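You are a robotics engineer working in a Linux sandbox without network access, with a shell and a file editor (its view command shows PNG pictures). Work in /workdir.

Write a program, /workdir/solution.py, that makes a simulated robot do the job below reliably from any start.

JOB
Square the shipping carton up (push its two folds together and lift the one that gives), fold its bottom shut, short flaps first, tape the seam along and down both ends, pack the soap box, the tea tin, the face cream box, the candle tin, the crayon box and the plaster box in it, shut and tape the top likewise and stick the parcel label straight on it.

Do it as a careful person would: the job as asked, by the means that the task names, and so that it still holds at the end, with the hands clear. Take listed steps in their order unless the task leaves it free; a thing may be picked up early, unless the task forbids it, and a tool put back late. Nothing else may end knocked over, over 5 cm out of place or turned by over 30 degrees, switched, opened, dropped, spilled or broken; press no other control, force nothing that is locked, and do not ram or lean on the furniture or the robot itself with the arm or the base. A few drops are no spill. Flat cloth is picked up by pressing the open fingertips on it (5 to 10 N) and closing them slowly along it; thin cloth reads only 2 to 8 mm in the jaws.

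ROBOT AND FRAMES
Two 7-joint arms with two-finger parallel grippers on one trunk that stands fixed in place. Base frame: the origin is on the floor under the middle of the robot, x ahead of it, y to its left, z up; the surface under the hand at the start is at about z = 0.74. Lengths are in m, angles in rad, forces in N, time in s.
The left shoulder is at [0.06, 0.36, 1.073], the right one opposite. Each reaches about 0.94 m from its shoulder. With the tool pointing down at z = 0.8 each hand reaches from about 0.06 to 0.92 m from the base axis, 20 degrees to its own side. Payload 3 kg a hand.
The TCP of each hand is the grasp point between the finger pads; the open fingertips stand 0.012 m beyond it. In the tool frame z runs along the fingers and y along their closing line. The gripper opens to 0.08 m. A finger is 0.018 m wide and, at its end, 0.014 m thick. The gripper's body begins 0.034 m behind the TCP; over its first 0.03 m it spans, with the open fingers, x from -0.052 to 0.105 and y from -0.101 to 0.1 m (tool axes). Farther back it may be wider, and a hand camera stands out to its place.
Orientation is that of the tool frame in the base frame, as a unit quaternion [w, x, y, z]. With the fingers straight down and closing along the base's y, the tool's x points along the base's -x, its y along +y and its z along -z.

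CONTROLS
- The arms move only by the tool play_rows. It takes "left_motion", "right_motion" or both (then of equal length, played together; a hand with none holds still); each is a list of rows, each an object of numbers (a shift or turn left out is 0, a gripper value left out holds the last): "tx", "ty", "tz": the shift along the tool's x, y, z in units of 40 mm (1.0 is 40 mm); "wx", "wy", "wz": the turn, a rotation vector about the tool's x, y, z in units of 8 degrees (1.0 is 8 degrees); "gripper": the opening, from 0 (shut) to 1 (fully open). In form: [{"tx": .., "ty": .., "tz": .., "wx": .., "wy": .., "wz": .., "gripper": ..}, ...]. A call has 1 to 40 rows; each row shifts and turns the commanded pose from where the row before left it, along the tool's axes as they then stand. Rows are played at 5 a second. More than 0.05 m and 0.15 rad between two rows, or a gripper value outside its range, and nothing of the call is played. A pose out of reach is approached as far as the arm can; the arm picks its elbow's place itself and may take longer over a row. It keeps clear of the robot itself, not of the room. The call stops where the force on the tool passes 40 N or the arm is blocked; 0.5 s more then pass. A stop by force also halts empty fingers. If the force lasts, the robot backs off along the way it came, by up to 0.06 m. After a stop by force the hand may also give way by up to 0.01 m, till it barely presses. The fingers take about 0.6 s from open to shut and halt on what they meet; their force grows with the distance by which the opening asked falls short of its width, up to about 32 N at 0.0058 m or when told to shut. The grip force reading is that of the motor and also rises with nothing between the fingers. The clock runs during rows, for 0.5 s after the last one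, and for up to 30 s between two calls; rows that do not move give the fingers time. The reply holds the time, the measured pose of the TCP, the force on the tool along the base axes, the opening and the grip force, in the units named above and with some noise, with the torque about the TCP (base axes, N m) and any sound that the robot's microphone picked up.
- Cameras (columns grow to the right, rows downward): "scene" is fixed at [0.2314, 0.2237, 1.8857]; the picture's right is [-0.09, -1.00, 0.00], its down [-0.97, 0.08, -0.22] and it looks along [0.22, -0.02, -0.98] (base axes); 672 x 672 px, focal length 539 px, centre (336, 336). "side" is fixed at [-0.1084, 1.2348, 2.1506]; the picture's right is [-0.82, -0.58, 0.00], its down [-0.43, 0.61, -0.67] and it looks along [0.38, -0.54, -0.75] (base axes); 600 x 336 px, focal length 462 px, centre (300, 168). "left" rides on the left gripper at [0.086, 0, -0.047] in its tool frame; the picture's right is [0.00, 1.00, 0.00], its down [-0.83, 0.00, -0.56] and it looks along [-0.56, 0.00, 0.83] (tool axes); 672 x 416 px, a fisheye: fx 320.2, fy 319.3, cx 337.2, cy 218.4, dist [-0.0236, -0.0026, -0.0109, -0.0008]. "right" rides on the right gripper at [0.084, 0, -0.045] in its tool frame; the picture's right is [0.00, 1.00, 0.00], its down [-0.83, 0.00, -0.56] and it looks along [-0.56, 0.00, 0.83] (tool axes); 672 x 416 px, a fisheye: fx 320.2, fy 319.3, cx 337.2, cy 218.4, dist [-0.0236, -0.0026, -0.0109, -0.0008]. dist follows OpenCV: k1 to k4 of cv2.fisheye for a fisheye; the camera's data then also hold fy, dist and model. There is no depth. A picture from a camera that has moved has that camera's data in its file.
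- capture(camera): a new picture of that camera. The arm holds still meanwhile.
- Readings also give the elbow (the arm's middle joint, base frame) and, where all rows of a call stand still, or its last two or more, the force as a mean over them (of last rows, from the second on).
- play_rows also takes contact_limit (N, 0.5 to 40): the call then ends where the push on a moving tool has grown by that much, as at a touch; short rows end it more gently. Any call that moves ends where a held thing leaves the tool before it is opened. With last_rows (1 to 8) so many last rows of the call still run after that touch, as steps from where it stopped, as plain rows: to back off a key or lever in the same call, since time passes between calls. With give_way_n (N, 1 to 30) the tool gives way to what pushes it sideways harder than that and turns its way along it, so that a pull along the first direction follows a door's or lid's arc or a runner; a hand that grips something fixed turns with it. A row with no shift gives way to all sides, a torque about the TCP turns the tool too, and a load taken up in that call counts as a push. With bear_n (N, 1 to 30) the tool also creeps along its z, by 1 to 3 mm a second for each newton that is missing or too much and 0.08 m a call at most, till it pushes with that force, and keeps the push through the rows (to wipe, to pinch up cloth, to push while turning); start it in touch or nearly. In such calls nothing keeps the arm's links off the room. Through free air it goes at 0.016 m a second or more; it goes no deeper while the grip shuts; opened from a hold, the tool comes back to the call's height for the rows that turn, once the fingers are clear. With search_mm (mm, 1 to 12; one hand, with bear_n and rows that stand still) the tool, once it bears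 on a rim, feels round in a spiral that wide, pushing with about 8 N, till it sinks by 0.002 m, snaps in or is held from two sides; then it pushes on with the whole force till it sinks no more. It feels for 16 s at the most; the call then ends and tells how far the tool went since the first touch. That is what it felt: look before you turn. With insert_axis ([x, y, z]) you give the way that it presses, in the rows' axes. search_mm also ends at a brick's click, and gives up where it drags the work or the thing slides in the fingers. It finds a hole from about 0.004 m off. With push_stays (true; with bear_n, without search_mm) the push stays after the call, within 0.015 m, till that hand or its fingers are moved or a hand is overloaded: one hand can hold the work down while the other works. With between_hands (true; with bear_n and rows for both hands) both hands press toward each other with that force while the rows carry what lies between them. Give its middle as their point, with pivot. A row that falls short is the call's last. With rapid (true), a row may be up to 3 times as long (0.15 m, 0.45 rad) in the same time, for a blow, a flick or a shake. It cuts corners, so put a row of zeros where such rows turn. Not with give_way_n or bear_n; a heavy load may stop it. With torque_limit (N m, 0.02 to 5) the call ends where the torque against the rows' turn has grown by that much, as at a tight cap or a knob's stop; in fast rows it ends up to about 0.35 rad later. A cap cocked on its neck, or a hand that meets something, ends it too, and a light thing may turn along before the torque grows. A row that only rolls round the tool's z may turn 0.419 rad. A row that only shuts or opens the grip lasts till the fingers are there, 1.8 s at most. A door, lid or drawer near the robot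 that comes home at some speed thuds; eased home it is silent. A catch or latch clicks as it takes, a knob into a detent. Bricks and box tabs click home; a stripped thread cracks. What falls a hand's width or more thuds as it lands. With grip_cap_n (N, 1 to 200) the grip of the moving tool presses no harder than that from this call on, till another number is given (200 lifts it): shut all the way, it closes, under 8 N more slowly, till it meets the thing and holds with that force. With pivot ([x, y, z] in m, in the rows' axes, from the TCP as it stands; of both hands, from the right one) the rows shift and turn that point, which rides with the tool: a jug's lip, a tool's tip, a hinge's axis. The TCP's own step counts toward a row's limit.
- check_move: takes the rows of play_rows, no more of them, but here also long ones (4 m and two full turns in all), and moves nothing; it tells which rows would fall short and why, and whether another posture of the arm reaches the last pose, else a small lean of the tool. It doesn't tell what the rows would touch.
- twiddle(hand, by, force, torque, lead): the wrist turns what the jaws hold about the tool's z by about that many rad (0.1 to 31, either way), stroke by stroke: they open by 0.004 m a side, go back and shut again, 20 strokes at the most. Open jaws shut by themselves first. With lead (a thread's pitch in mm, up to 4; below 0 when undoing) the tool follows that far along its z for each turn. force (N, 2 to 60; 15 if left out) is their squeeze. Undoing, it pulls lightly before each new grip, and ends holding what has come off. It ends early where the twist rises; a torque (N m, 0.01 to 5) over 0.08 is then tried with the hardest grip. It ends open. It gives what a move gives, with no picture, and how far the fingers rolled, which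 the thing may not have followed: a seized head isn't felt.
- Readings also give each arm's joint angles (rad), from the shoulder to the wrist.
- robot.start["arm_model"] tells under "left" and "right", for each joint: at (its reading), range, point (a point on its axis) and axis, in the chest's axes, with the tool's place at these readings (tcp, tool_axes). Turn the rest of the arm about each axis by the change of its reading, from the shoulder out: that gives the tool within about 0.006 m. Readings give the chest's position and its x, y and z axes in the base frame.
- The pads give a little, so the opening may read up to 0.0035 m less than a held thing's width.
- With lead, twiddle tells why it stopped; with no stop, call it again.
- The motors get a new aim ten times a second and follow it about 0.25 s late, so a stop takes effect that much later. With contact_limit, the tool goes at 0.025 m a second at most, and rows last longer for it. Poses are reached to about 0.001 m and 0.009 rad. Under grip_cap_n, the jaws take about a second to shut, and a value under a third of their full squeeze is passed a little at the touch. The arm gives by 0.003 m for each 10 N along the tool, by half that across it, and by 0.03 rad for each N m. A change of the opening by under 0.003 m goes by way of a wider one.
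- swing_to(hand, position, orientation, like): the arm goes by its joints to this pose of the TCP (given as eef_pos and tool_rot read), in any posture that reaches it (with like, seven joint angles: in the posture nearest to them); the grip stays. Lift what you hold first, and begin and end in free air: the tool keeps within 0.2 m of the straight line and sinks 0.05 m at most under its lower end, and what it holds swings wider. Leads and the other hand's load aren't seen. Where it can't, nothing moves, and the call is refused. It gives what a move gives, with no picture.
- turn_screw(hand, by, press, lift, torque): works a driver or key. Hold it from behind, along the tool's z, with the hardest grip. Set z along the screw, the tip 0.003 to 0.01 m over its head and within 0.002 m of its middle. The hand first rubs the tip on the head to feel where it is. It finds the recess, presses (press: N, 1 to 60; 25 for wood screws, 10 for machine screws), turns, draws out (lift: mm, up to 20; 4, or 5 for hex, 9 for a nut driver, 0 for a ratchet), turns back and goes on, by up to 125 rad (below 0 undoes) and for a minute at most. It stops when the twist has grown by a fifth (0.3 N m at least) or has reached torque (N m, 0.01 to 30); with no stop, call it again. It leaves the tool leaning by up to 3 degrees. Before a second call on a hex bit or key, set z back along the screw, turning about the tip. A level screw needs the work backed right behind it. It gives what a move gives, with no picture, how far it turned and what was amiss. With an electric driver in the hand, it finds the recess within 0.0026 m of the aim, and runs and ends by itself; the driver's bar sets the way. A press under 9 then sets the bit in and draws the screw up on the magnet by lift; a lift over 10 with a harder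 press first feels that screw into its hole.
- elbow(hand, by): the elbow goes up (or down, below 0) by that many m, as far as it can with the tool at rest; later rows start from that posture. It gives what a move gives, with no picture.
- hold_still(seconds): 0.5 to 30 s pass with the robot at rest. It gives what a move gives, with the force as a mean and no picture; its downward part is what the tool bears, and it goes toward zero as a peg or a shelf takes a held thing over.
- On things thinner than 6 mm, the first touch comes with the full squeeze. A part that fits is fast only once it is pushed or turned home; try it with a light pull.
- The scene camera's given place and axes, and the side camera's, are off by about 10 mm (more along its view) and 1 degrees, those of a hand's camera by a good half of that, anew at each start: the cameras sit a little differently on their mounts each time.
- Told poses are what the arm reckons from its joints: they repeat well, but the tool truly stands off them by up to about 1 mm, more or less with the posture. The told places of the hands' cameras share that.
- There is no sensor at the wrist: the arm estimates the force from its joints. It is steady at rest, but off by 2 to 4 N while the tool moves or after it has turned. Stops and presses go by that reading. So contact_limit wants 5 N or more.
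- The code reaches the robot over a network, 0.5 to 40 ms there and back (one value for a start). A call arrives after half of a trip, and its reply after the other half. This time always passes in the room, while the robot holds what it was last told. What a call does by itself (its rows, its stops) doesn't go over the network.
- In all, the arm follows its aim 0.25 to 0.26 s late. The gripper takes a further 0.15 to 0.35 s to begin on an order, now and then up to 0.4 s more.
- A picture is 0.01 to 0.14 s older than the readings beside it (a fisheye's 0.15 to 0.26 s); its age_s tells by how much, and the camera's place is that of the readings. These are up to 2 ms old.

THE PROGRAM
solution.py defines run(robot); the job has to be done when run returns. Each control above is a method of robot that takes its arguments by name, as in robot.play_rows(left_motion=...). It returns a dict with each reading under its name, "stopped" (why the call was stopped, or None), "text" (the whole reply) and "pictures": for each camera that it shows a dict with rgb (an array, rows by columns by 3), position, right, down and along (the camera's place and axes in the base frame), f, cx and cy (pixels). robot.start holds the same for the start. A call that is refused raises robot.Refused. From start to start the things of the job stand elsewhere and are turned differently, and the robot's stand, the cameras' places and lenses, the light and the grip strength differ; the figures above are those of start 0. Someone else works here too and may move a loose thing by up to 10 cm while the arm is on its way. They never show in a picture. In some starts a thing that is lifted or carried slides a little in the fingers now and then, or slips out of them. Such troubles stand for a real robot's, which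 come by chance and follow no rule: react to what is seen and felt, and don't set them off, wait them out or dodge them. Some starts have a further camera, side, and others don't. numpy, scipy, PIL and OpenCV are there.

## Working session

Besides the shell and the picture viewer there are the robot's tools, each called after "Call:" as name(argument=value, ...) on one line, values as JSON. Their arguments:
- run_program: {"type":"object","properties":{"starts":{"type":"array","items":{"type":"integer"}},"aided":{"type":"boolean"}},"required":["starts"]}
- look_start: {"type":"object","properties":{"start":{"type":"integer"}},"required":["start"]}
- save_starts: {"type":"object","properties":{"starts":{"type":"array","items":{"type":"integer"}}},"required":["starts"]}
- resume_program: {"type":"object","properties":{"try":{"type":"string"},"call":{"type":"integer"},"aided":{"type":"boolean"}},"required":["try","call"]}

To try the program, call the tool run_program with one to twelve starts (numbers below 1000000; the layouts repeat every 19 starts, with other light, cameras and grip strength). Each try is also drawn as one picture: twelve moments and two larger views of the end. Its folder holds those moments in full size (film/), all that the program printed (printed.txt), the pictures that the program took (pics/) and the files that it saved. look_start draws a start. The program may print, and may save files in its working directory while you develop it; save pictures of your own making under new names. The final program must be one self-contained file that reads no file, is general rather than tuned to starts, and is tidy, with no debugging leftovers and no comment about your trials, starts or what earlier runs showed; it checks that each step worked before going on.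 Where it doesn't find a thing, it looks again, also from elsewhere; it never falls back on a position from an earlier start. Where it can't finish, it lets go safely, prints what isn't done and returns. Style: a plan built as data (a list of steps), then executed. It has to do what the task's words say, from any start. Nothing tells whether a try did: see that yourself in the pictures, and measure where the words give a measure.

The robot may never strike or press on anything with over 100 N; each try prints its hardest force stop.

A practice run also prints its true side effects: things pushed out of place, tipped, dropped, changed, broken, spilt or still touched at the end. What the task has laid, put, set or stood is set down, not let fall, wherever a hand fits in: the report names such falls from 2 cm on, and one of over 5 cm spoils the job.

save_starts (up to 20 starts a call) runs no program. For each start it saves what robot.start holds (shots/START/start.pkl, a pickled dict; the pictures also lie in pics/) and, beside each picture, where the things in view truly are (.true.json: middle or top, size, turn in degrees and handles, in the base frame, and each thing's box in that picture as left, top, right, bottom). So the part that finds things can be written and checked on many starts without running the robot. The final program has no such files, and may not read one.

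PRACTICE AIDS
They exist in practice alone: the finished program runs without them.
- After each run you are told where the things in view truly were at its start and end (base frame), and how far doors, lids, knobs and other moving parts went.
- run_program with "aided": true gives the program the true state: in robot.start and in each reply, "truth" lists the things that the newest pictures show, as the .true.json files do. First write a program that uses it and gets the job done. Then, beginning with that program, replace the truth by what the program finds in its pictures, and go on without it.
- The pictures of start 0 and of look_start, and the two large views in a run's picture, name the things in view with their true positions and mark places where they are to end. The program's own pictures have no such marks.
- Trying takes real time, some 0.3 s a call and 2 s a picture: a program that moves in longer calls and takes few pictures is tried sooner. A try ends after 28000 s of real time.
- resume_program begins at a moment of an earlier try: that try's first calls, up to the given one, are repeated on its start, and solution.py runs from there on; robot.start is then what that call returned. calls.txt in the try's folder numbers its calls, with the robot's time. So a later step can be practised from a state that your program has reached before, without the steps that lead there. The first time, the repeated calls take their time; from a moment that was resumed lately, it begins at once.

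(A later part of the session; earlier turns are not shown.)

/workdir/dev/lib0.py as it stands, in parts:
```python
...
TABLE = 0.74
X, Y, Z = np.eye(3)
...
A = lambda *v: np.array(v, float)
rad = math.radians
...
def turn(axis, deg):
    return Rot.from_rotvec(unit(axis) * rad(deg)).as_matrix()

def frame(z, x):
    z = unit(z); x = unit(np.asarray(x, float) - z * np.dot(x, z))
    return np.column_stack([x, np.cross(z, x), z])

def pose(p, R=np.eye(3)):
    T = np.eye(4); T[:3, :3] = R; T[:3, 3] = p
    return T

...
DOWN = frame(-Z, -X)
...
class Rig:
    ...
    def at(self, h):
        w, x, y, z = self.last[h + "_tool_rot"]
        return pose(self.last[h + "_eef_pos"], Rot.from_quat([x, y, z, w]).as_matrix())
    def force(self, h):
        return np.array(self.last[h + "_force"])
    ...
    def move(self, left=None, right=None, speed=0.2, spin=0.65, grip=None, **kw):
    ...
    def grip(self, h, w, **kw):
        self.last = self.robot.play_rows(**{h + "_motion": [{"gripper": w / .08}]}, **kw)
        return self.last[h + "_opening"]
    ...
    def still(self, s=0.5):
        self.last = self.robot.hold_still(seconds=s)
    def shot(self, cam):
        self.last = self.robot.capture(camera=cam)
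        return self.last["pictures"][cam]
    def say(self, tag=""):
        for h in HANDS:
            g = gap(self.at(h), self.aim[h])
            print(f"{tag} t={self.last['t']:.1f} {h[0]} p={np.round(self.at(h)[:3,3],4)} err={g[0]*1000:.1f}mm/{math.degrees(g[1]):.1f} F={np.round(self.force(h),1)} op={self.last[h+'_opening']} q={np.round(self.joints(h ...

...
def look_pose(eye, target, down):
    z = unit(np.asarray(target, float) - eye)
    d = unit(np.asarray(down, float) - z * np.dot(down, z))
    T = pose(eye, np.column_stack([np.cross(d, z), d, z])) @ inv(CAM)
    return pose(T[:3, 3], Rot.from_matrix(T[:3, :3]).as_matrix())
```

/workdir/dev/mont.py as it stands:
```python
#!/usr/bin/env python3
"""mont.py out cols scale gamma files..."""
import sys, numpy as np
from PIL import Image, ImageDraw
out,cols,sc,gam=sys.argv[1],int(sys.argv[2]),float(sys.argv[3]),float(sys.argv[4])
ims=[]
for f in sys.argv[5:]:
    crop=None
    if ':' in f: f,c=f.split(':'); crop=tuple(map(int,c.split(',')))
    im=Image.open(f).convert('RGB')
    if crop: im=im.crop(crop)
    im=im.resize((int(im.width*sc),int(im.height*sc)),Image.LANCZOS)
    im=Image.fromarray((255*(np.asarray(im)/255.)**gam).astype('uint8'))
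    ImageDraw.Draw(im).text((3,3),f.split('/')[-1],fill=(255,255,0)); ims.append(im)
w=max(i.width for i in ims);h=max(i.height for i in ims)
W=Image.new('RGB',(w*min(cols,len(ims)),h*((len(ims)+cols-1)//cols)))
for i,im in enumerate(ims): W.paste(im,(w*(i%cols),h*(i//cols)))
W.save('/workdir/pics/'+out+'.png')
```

View /workdir/pics/a.png

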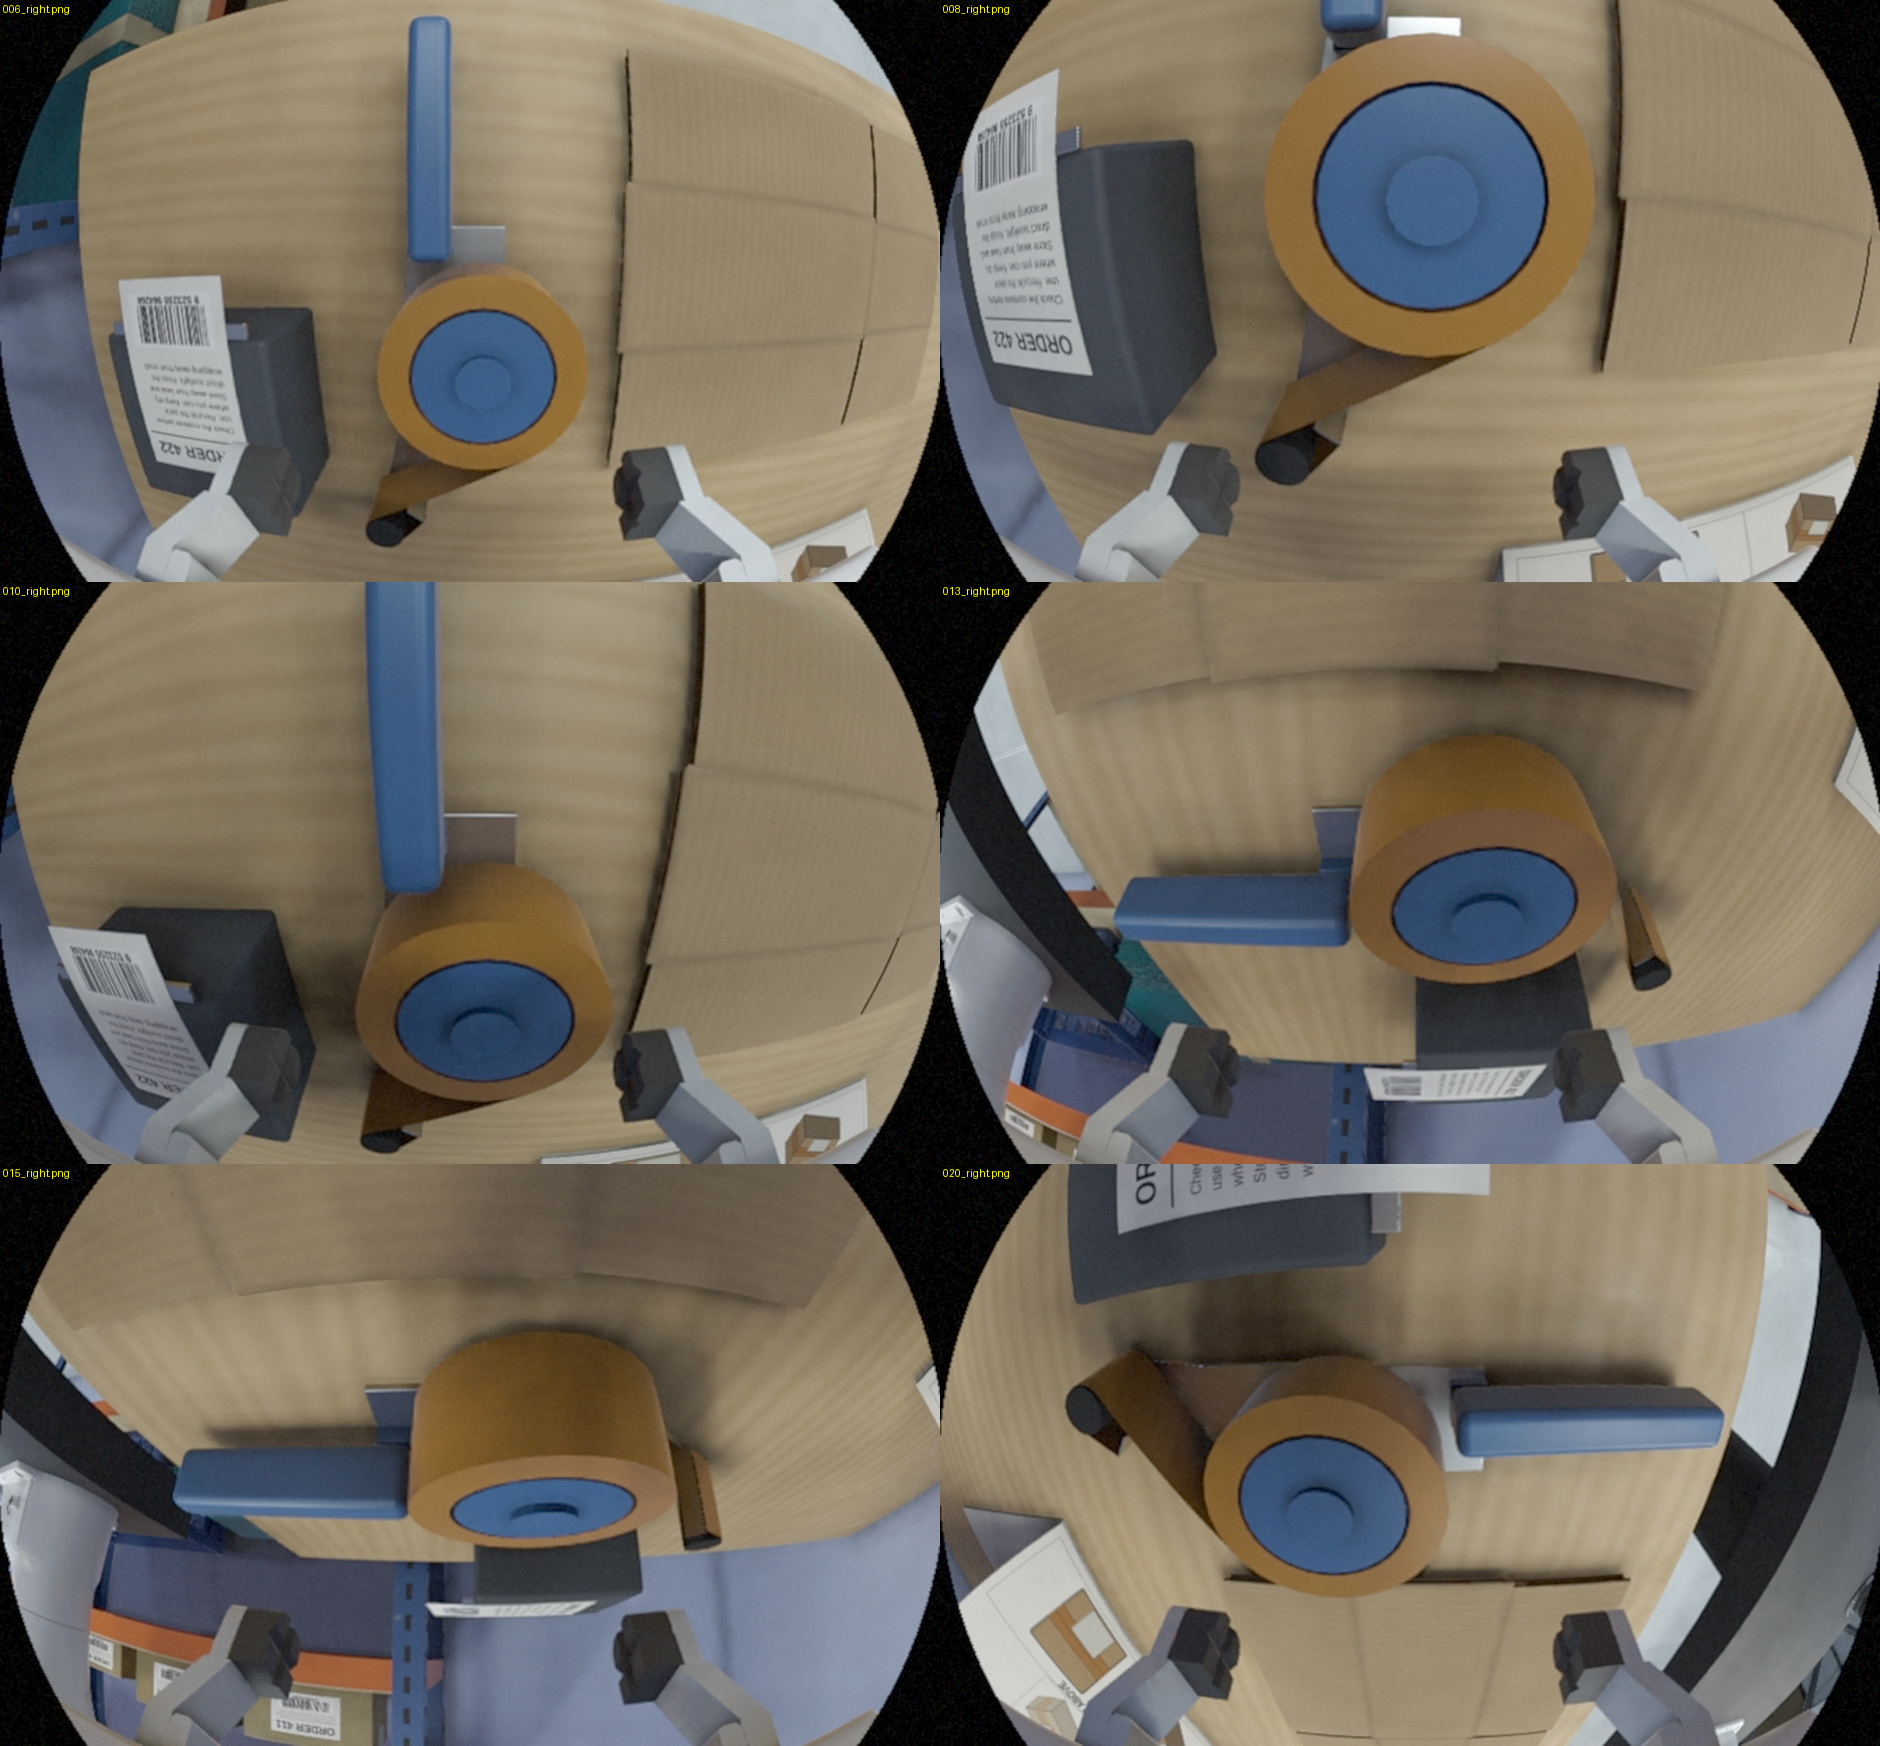

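View /workdir/pics/b.png

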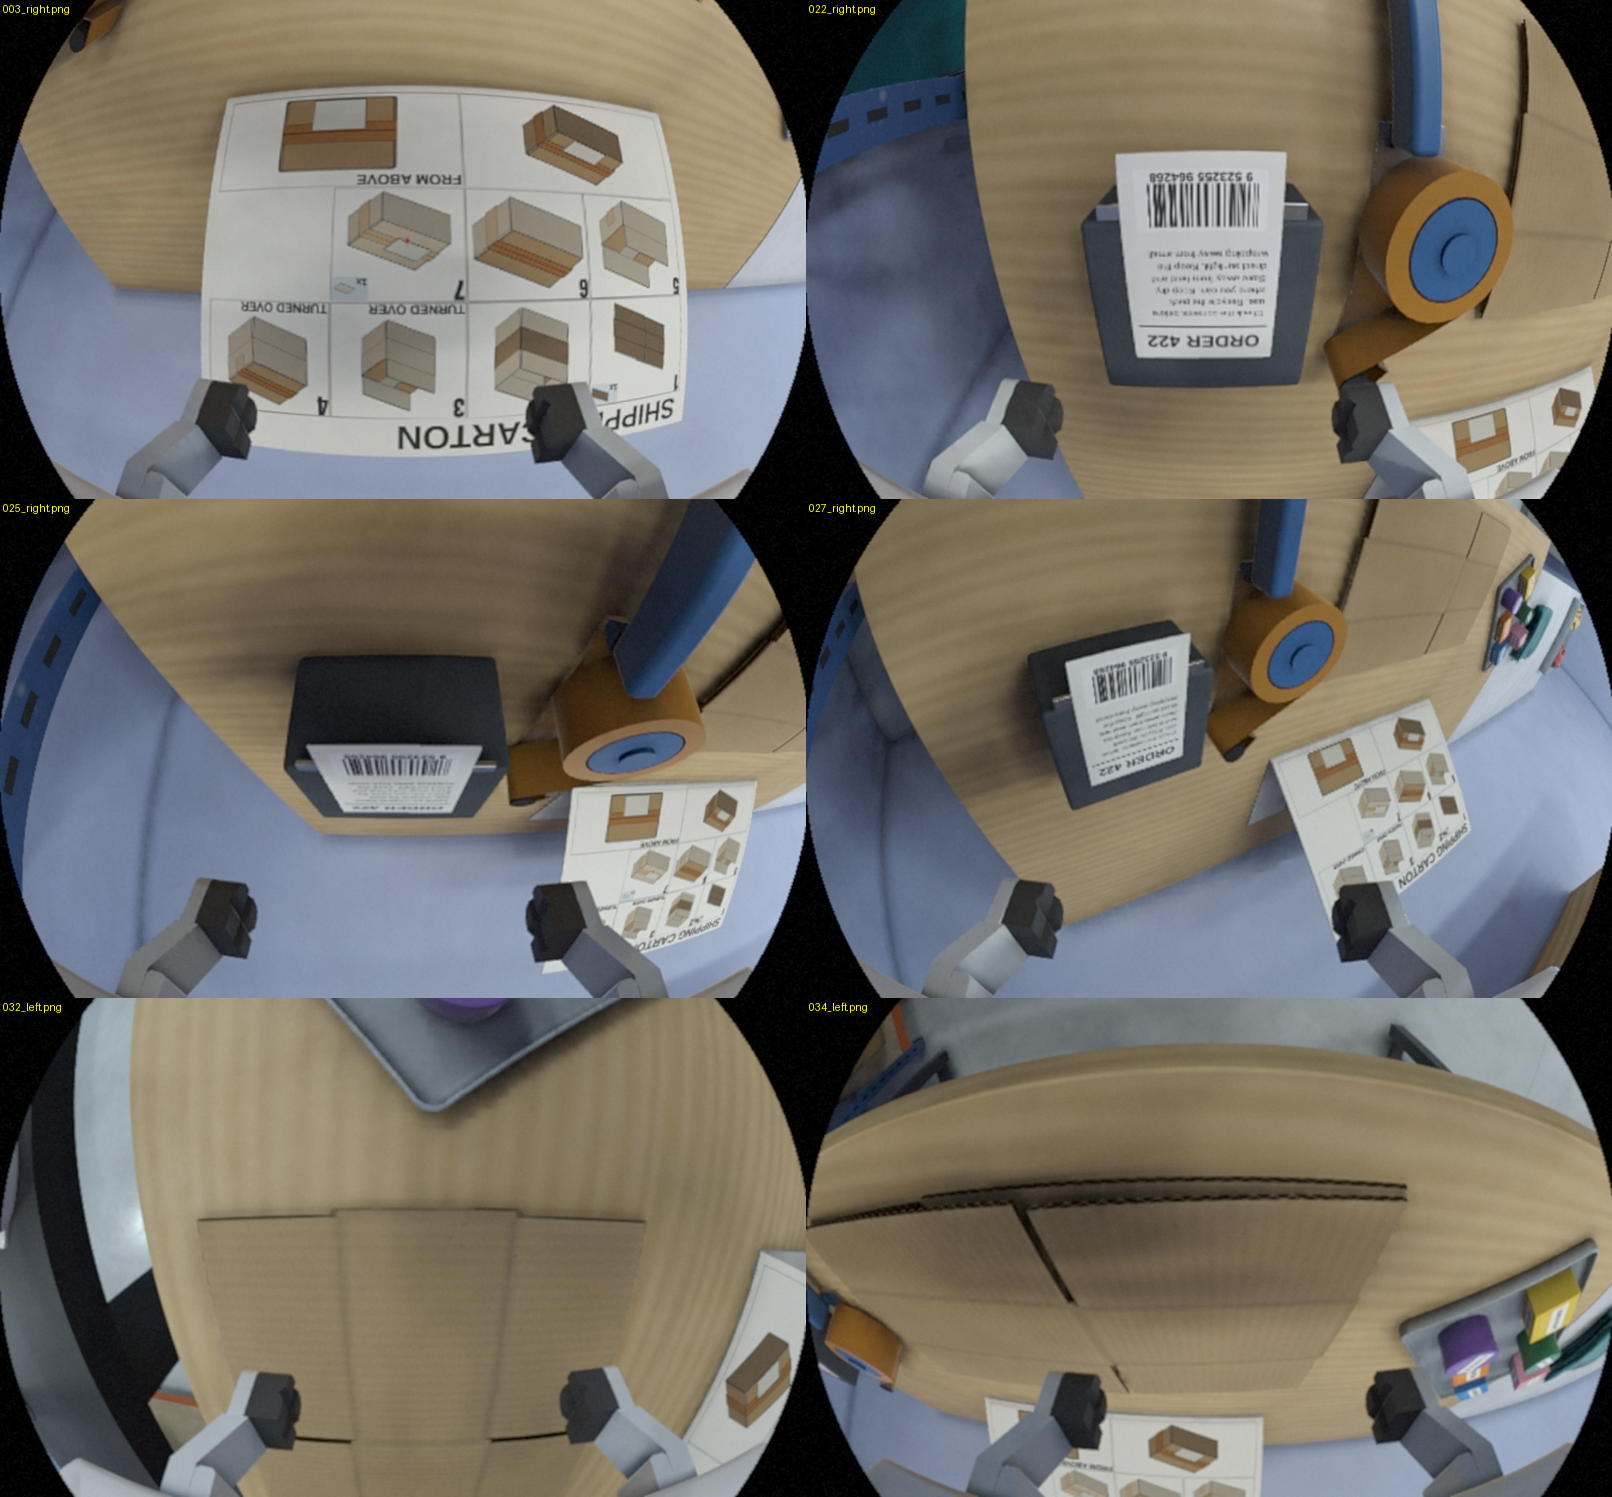

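```bash
cd /workdir/dev && cat > e2.py <<'EOF'
def run(robot):
    np.set_printoptions(suppress=True, linewidth=200)
    g = Rig(robot)
    g.move(left=pose([0.35, 0.55, 1.05], DOWN), right=pose([0.5, -0.2, 1.0], DOWN))
    def look(h, eye, tgt, down):
        T = look_pose(A(*eye), tgt, down)
        g.move(**{h:T})
        g.still(); g.say(str(eye)); g.shot(h)
    look('right', (0.635, -0.25, 0.92), (0.66, -0.25, 0.77), X)
    look('right', (0.635, -0.245, 0.865), (0.665, -0.245, 0.77), X)
    look('right', (0.64, -0.25, 0.95), (0.69, -0.25, 0.77), X)
    look('right', (0.66, -0.05, 0.93), (0.78, -0.05, 0.78), X)
    look('right', (0.68, 0.03, 1.0), (0.84, 0.03, 0.88), X)
    # take the gun
    R = turn(Z, 0) @ DOWN
    g.move(right=[pose([0.5, -0.2, 0.98], R), pose([0.406, -0.253, 0.9], R), pose([0.406, -0.253, 0.769], R)])
    print(g.grip('right', 0)); g.still(1); g.say('gripped'); g.shot('right'); print([e for e in g.last['truth'] if 'gun' in e['name']])
    g.move(right=[pose([0.406, -0.253, 0.9], R)], speed=0.08); g.still(1); g.say('lifted'); print(g.last['text']); g.shot('right'); print([e for e in g.last['truth'] if 'gun' in e['name']])
    R = turn(Z, 80) @ DOWN
    g.move(right=[pose([0.45, -0.2, 0.95], R)]); g.still(1); g.shot('right');print([e for e in g.last['truth'] if 'gun' in e['name']])
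    tip = A(0.45, -0.2, 0.95) + turn(Z, 80) @ A(0.235, 0, 0)
    d = turn(Z, 80) @ X; s = turn(Z, 80) @ Y
    look('left', tip + d * 0.2 + Z * 0.12, tip, -Z)
    look('left', tip + d * 0.09 + Z * 0.04, tip, -d)
    look('left', tip + d * 0.07 + s*0.05 + Z * 0.03, tip, -d-s*.7)
    look('left', tip + d * 0.01 + s*0.09 + Z * 0.03, tip, -s)
    g.shot('scene')
EOF
sed -i 's/look(.left., tip + d \* 0.2 + Z \* 0.12, tip, -Z)/look("left", tip + d * 0.2 + Z * 0.12, tip, -d)/' e2.py
cat lib0.py e2.py > ../solution.py
```

```text
(no output)
```

Call:
run_program(starts=[6], aided=true)

```text
start 6: the program ran to its end; ended at 44 s after 39 calls; force stops 0; side effects: tape gun is still touched; picture: runs/003_start6/film.png
truly, at the start (base frame, m): shipping carton middle [0.483, 0.16, 0.742], turned -90.0 degrees; soap box middle [0.446, 0.473, 0.758], turned 41.0 degrees; shipping carton inside top [0.438, 0.16, 0.828], turned -90.0 degrees; tea tin middle [0.525, 0.534, 0.765], turned 58.0 degrees; face cream box middle [0.604, 0.595, 0.765], turned 34.0 degrees; candle tin middle [0.498, 0.405, 0.761], turned 3.0 degrees; crayon box middle [0.577, 0.466, 0.754], turned 36.0 degrees; plaster box middle [0.656, 0.527, 0.757], turned 42.0 degrees; parcel label middle [0.532, -0.38, 0.815], turned -90.0 degrees; shipping carton back wall middle [0.483, -0.01, 0.752], turned to 178.0 degrees (shut 90.0, open 0.0); picking tray middle [0.551, 0.5, 0.747], turned 38.0 degrees; shipping carton back bottom flap middle [0.389, -0.01, 0.752], turned to 0.0 degrees (shut 90.0, open 0.0); shipping carton back top flap middle [0.577, -0.01, 0.752], turned to 0.0 degrees (shut 90.0, open 0.0); shipping carton left wall middle [0.483, 0.195, 0.749], turned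 to 2.0 degrees (shut 90.0, open 0.0); shipping carton front bottom flap middle [0.389, 0.16, 0.742], turned to 0.0 degrees (shut 90.0, open 0.0); shipping carton front top flap middle [0.577, 0.16, 0.742], turned to 0.0 degrees (shut 90.0, open 0.0)
truly, at the end (base frame, m): shipping carton middle [0.483, 0.16, 0.742], turned -90.0 degrees; soap box middle [0.446, 0.473, 0.758], turned 41.0 degrees; shipping carton inside top [0.438, 0.16, 0.828], turned -90.0 degrees; tea tin middle [0.525, 0.534, 0.765], turned 58.0 degrees; face cream box middle [0.604, 0.595, 0.765], turned 34.0 degrees; candle tin middle [0.498, 0.405, 0.761], turned 3.0 degrees; crayon box middle [0.577, 0.466, 0.754], turned 36.0 degrees; plaster box middle [0.656, 0.527, 0.757], turned 42.0 degrees; parcel label middle [0.532, -0.38, 0.815], turned -90.0 degrees; blue tape gun middle [0.446, -0.123, 0.894], turned 80.0 degrees; shipping carton back wall middle [0.483, -0.01, 0.752], turned to 178.0 degrees (shut 90.0, open 0.0); shipping carton right wall middle [0.483, -0.045, 0.745], turned to 2.0 degrees (shut 90.0, open 0.0); shipping carton back top flap middle [0.577, -0.01, 0.752], turned to 0.0 degrees (shut 90.0, open 0.0); shipping carton right bottom flap middle [0.393, -0.045, 0.745], turned to -0.0 degrees (shut 90.0, open 0.0); shipping carton back bottom flap middle [0.389, -0.01, 0.752], turned to 0.0 degrees (shut 90.0, open 0.0); label feeder middle [0.558, -0.38, 0.777], turned -90.0 degrees
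truly, parts that move: shipping carton back wall turns from 90 (shut) to 0 (open) degrees: 178 at the start, 178 to 178 on the way, 178 at the end; shipping carton back bottom flap turns from 90 (shut) to 0 (open) degrees: 0 at the start, 0 to 0 on the way, 0 at the end; shipping carton back top flap turns from 90 (shut) to 0 (open) degrees: 0 at the start, 0 to 0 on the way, 0 at the end; shipping carton left wall turns from 90 (shut) to 0 (open) degrees: 2 at the start, 2 to 2 on the way, 2 at the end; shipping carton front bottom flap turns from 90 (shut) to 0 (open) degrees: 0 at the start, 0 to 0 on the way, 0 at the end; shipping carton front top flap turns from 90 (shut) to 0 (open) degrees: 0 at the start, 0 to 0 on the way, 0 at the end; shipping carton right top flap turns from 90 (shut) to 0 (open) degrees: -0 at the start, -0 to -0 on the way, -0 at the end; shipping carton right wall turns from 90 (shut) to 0 (open) degrees: 2 at the start, 2 to 2 on the way, 2 at the end
6  0.8 -3.2] op=0.022 q=[ 0.69 -0.24 -0.43  2.84 -0.19  0.53  0.44]
t: 27.1
left_eef_pos: [0.3498, 0.5503, 1.0498]
left_tool_rot: [0.0, 0.0, 1.0, 0.0]
left_force: [-1.8, -0.4, -0.9]
left_mean force: [-1.66, -0.42, -0.85]
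left_torque: [0.0, -0.11, 0.14]
left_opening: 0.0801
left_gripper_force: 0.0
left_joint angles: [-0.504, -0.616, -0.073, 2.712, -0.047, 1.044, -0.541]
left_elbow: [-0.0442, 0.3089, 1.378]
right_eef_pos: [0.4053, -0.2536, 0.8995]
right_tool_rot: [-0.002, -0.001, 1.0, 0.0]
right_force: [2.6, 0.8, -3.2]
right_mean force: [2.5, 0.74, -3.27]
right_torque: [-0.32, 0.67, -0.11]
right_opening: 0.022
right_gripper_force: 29.9
right_joint angles: [0.689, -0.237, -0.433, 2.838, -0.194, 0.532, 0.435]
right_elbow: [0.081, -0.3879, 1.3979]
chest position: [0.0001, 0.0, 1.073]
chest axes: [[1.0, 0.0, -0.0001], [0.0, 1.0, 0.0], [0.0001, 0.0, 1.0]]
[{'name': 'blue tape gun', 'centre': [0.483, -0.236, 0.847], 'size': [0.307, 0.125, 0.058], 'yaw': 0.0, 'tilt': 34, 'foot_top_z': [0.738, 0.957], 'handles': [[0.405, -0.253, 0.9]]}]
[{'name': 'blue tape gun', 'centre': [0.446, -0.123, 0.895], 'size': [0.307, 0.125, 0.058], 'yaw': 80.0, 'tilt': 36, 'foot_top_z': [0.782, 1.008], 'handles': [[0.449, -0.201, 0.949]]}]
[0.52553696 0.22839137 1.07      ] t=36.0 l p=[0.5085 0.1336 1.0642] err=0.4mm/0.3 F=[-1.   0.7  0.9] op=0.0801 q=[ 0.4  -0.16 -0.05  2.31  0.52  0.97 -1.69]
[0.52553696 0.22839137 1.07      ] t=36.0 r p=[ 0.4493 -0.2005  0.9493] err=1.1mm/0.2 F=[-1.8  3.  -3.8] op=0.022 q=[ 0.97 -0.22 -0.6   2.63 -0.19  0.7  -0.86]
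[0.50643566 0.12006252 0.99      ] t=38.4 l p=[0.4892 0.0254 0.9966] err=0.8mm/0.2 F=[-0.9  0.3  2.4] op=0.0801 q=[ 0.51  0.03  0.05  2.3   0.8   0.76 -1.77]
[0.50643566 0.12006252 0.99      ] t=38.4 r p=[ 0.4493 -0.2005  0.9493] err=1.1mm/0.2 F=[-1.4  3.4 -3. ] op=0.022 q=[ 0.97 -0.22 -0.6   2.63 -0.19  0.7  -0.86]
[0.45372231 0.10904877 0.98      ] t=41.0 l p=[0.4936 0.0225 0.9945] err=0.6mm/0.2 F=[-1.9  0.1  1.1] op=0.0801 q=[ 0.58 -0.01  0.14  2.44  1.14  0.25 -1.48]
[0.45372231 0.10904877 0.98      ] t=41.0 r p=[ 0.4493 -0.2005  0.9493] err=1.1mm/0.2 F=[-1.5  3.  -2.8] op=0.022 q=[ 0.97 -0.22 -0.6   2.63 -0.19  0.7  -0.86]
[0.40391111 0.05690624 0.98      ] t=44.2 l p=[0.4986 0.0445 0.9932] err=0.3mm/0.2 F=[-2.  -0.9  0.4] op=0.0801 q=[ 0.64  0.07  0.21  2.35  1.76 -0.19 -1.05]
[0.40391111 0.05690624 0.98      ] t=44.2 r p=[ 0.4493 -0.2004  0.9493] err=1.1mm/0.2 F=[-2.   2.8 -3.4] op=0.022 q=[ 0.97 -0.22 -0.6   2.63 -0.19  0.7  -0.86]
```

```bash
cd /workdir/runs/003_start6/pics; ls *.png | tr '\n' ' '; grep -n "gripped\|lifted" ../printed.txt | cut -c1-200;  F=($(ls *_right.png)); /workdir/dev/mont.py a 2 1.4 0.5 ${F[1]} ${F[2]} ${F[3]} ${F[4]}
```

```text
000_left.png 000_right.png 000_scene.png 000_side.png 004_right.png 008_right.png 011_right.png 015_right.png 018_right.png 023_right.png 027_right.png 031_right.png 034_left.png 038_left.png 041_left.png 045_left.png 046_scene.png 12:gripped t=23.2 l p=[0.3498 0.5503 1.0498] err=0.4mm/0.0 F=[-1.2  0.4 -1.7] op=0.0801 q=[-0.5  -0.62 -0.07  2.71 -0.05  1.04 -0.54]
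13:gripped t=23.2 r p=[ 0.4054 -0.253   0.7688] err=0.6mm/0.4 F=[1.3 1.5 1.2] op=0.022 q=[ 0.53  0.29 -0.12  2.78  0.44  0.08 -0.03]
15:lifted t=27.1 l p=[0.3498 0.5503 1.0498] err=0.4mm/0.0 F=[-1.8 -0.4 -0.9] op=0.0801 q=[-0.5  -0.62 -0.07  2.71 -0.05  1.04 -0.54]
16:lifted t=27.1 r p=[ 0.4053 -0.2536  0.8995] err=1.0mm/0.3 F=[ 2.6  0.8 -3.2] op=0.022 q=[ 0.69 -0.24 -0.43  2.84 -0.19  0.53  0.44]
```

View /workdir/pics/a.png

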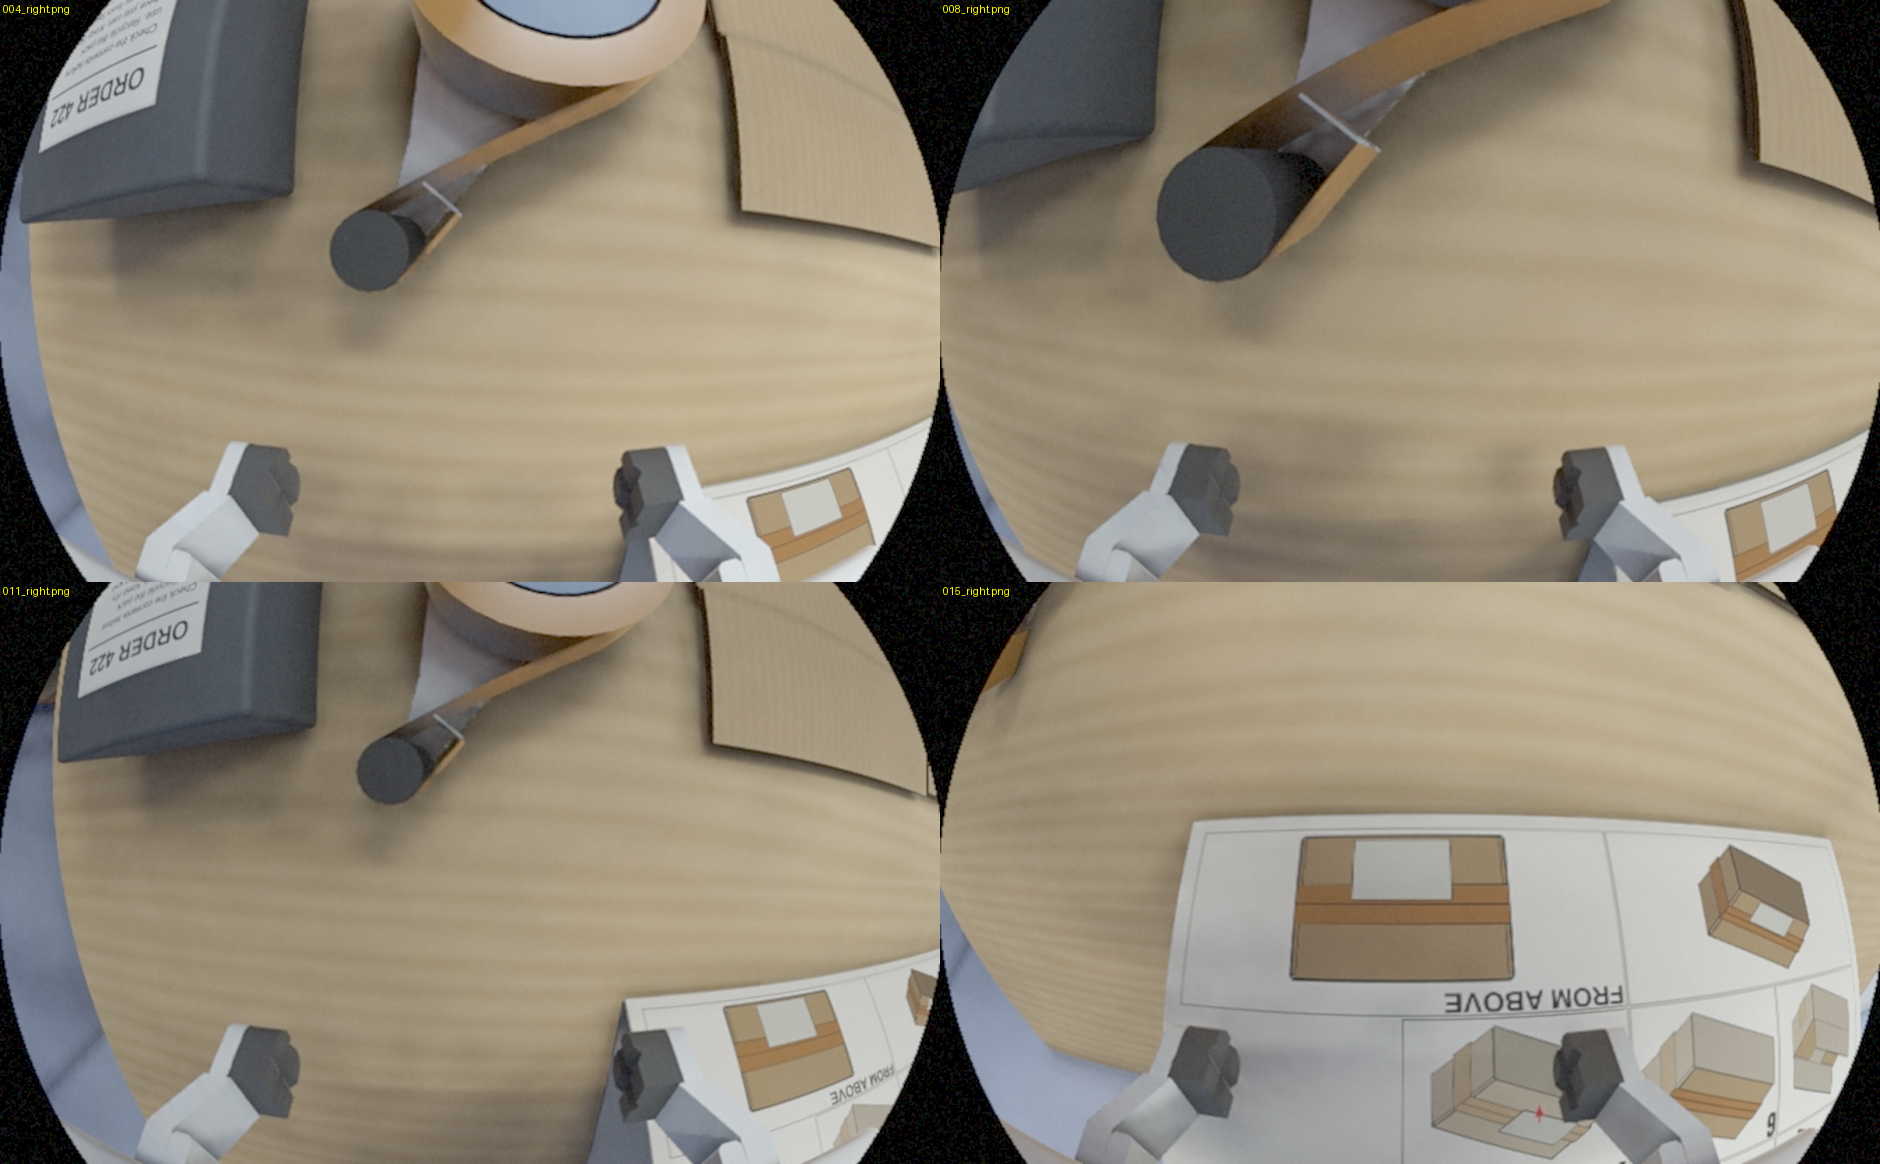

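```bash
cd /workdir/dev; cat > cam.py <<'EOF'
import json, numpy as np, cv2
from PIL import Image
def load(f):
    c=json.load(open(f.replace('.png','.json')))
    c={k:(np.array(v) if isinstance(v,list) else v) for k,v in c.items()}
    c['rgb']=np.asarray(Image.open(f).convert('RGB')); return c
def project(c,P):
    d=(np.asarray(P,float)-c['position'])@np.column_stack([c['right'],c['down'],c['along']])
    if c.get('model')=='fisheye':
        r=np.hypot(d[...,0],d[...,1])+1e-12; t=np.arctan2(r,d[...,2]); k=c['dist']; t2=t*t
        s=t*(1+t2*(k[0]+t2*(k[1]+t2*(k[2]+t2*k[3]))))/r
        s=np.where(t<1.3,s,1e5)
    else: s=np.where(d[...,2]>0,1/d[...,2],1e5)
    return np.stack([c['cx']+c['f']*s*d[...,0],c['cy']+c.get('fy',c['f'])*s*d[...,1]],-1)
def ray(c,uv):
    uv=np.asarray(uv,float); x=(uv[...,0]-c['cx'])/c['f']; y=(uv[...,1]-c['cy'])/c.get('fy',c['f'])
    if c.get('model')=='fisheye':
        rd=np.hypot(x,y)+1e-12; t=rd.copy(); k=c['dist']
        for _ in range(20): t2=t*t; t=rd/(1+t2*(k[0]+t2*(k[1]+t2*(k[2]+t2*k[3]))))
        d=np.stack([np.sin(t)*x/rd,np.sin(t)*y/rd,np.cos(t)],-1)
    else: d=np.stack([x,y,np.ones_like(x)],-1)
    d=d@np.array([c['right'],c['down'],c['along']]); return d/np.linalg.norm(d,axis=-1,keepdims=True)
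def onz(c,uv,z):
    d=ray(c,uv); return c['position']+d*((z-c['position'][2])/d[...,2])[...,None]
def tri(cs,uvs):
    M=np.zeros((3,3));b=np.zeros(3)
    for c,uv in zip(cs,uvs):
        d=ray(c,uv);P=np.eye(3)-np.outer(d,d);M+=P;b+=P@c['position']
    return np.linalg.solve(M,b)
def plane(c,o,eu,ev,ur,vr,res,grid=0.01,gam=0.6):
    """picture of plane o+u*eu+v*ev; u to the right, v up"""
    us=np.arange(ur[0],ur[1],res);vs=np.arange(vr[1],vr[0],-res)
    P=np.asarray(o,float)+us[None,:,None]*np.asarray(eu,float)+vs[:,None,None]*np.asarray(ev,float)
    m=project(c,P).astype('f4'); im=cv2.remap(c['rgb'],m[...,0],m[...,1],cv2.INTER_CUBIC)
    im=(255*(im/255.)**gam).astype('uint8').copy()
    if grid:
        for u in np.arange(np.ceil(ur[0]/grid-1e-6)*grid,ur[1],grid):
            i=int(round((u-ur[0])/res)); cv2.putText(im,f'{u*1000:.0f}',(i-10,10),0,0.33,(255,255,0),1)
            for v in np.arange(np.ceil(vr[0]/grid-1e-6)*grid,vr[1],grid):
                j=int(round((vr[1]-v)/res)); cv2.drawMarker(im,(i,j),(255,0,0),0,3)
        for v in np.arange(np.ceil(vr[0]/grid-1e-6)*grid,vr[1],grid):
            cv2.putText(im,f'{v*1000:.0f}',(0,int(round((vr[1]-v)/res))+3),0,0.33,(255,255,0),1)
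    return im
def top(c,z,xr,yr,res,**k): return plane(c,(0,0,z),(1,0,0),(0,1,0),xr,yr,res,**k)
def save(n,ims,axis=0):
    if isinstance(ims,list):
        s=max(i.shape[1-axis] for i in ims)
        ims=np.concatenate([np.pad(i,[(0,s-i.shape[0] if axis==1 else 0),(0,s-i.shape[1] if axis==0 else 0),(0,0)]) for i in ims],axis)
    Image.fromarray(ims).save(f'/workdir/pics/{n}.png')
EOF
python3 -c "
from cam import *
a=top(load('../runs/003_start6/pics/004_right.png'),0.795,(0.56,0.68),(-0.29,-0.19),0.0002)
b=top(load('../runs/003_start6/pics/008_right.png'),0.795,(0.56,0.68),(-0.29,-0.19),0.0002)
c=top(load('../runs/002_start6/pics/006_right.png'),0.793,(0.32,0.68),(-0.30,-0.15),0.0003)
d=top(load('../runs/002_start6/pics/006_right.png'),0.742,(0.32,0.68),(-0.30,-0.15),0.0003)
save('a',[np.hstack([a,b]),c])
"
```

```text
(no output)
```

View /workdir/pics/a.png

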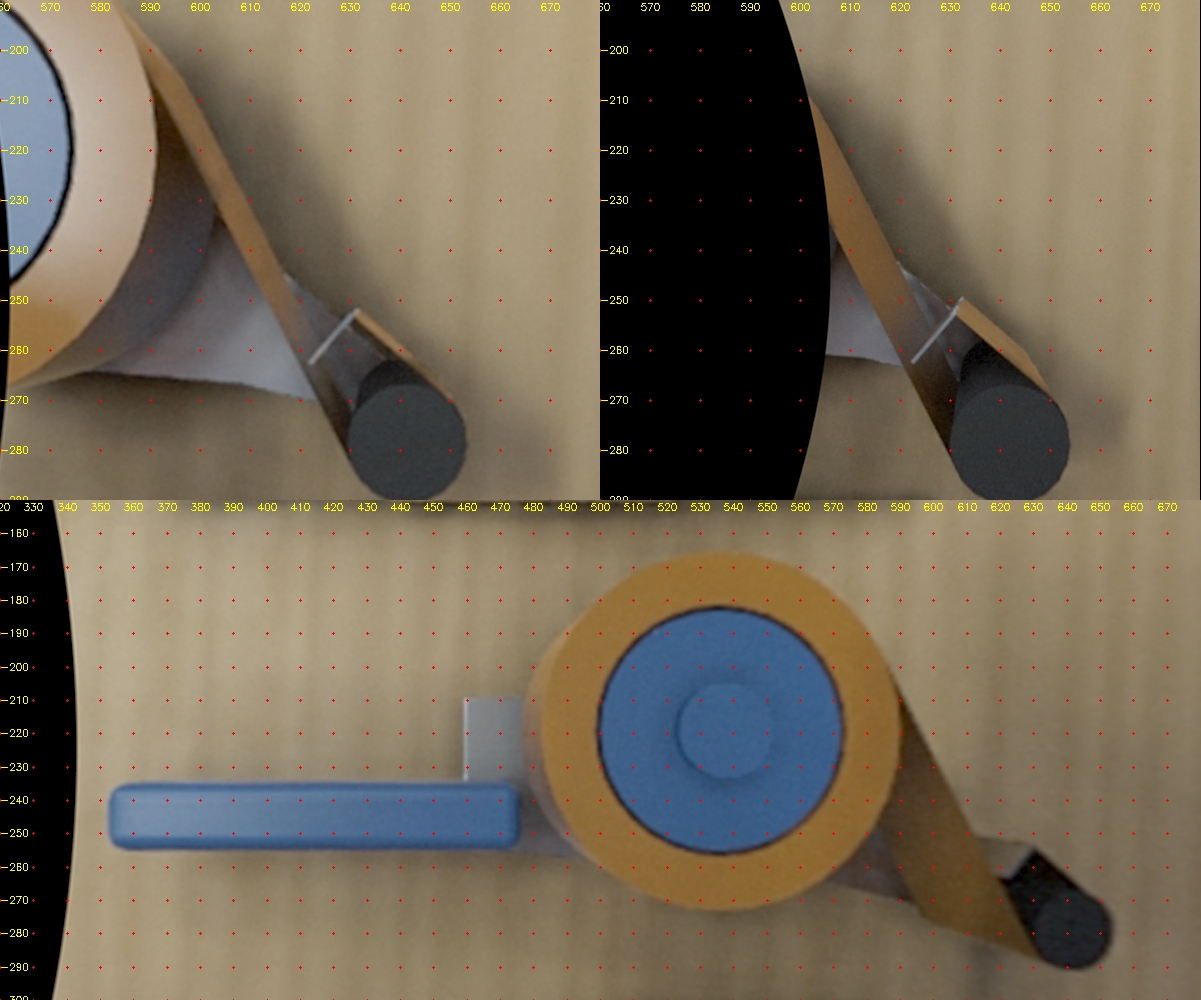

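```bash
cd /workdir
cd dev; grep -n "^\['stopped" ../runs/002_start6/printed.txt | rev | cut -c1-330 | rev
cat >> lib0.py <<'EOF'

def truth(g, tag='', full=False):
    T = {e['name'].replace('shipping carton', 'C'): e for e in g.last.get('truth') or []}
    s = ' '.join(f"{''.join(w[0] for w in n.split()[1:])}={e['now']:.0f}" for n, e in sorted(T.items()) if 'now' in e)
    c = T.get('C') or T.get('C inside')
    c = c and (c.get('centre', c.get('top')), c['yaw'], c.get('tilt'))
    print(f"{tag} t={g.last['t']:.1f} | {s} | {c} | FL={np.round(g.force('left'),1)} FR={np.round(g.force('right'),1)}", *[l for l in g.last['text'].split('\n') if 'sound' in l or 'heard' in l])
    return T
np.set_printoptions(suppress=True, linewidth=200)
EOF
cat > e3.py <<'EOF'
def run(robot):
    g = Rig(robot)
    C = A(0.483, 0.16, TABLE); e = -Y
    R = frame(-Z, Y)
    def L(s, h): return pose(C + e * s + Z * (h + 0.012), R)
    g.move(left=L(-0.14, 0.15), right=L(0.305, 0.15), grip={'left': 0.04, 'right': 0.04}); g.say()
    g.move(left=L(-0.14, 0.01), right=L(0.305, 0.01)); g.say()
    g.move(left=L(-0.14, -0.01), speed=0.01, contact_limit=6); g.say('table'); print(g.last['text'])
    g.move(left=L(-0.131, 0.001), right=L(0.305, 0.003)); g.still(); g.say(); g.shot('side'); truth(g, 'down')
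    for s in (0.301, 0.299, 0.298, 0.297, 0.296, 0.295, 0.294, 0.293, 0.292):
        g.move(right=L(s, 0.003)); g.still(); truth(g, f'push {s} {g.at("right")[:3,3]} {g.at("left")[:3,3]}')
        if g.force('left')[1] > 7: break
    s0 = s - 0.17 * math.cos(rad(2))
    def arc(a, extra=0): return L(s0 + 0.17 * math.cos(rad(a)) + extra, 0.003 + 0.17 * (math.sin(rad(a)) - math.sin(rad(2))) - min(0.01, max(0, a - 20) * 0.0005))
    prev = 2
    for a in (6, 12, 20, 30, 45, 60):
        g.move(right=[arc(b) for b in np.linspace(prev, a, 6)[1:]], speed=0.05); prev = a
        g.still(); truth(g, f'arc {a}'); g.shot('side'); truth(g, f'arc {a}')
    g.shot('left'); g.shot('scene'); truth(g)
    g.move(right=[arc(b, 0.01) for b in (55, 50, 45, 40, 35, 30, 25, 20)], speed=0.05); g.shot('left'); truth(g, 'back')
    g.still(3); g.shot('left'); truth(g, 'back')
EOF
cat lib0.py e3.py > ../solution.py
```

```text
bash: rev: command not found
bash: rev: command not found
```

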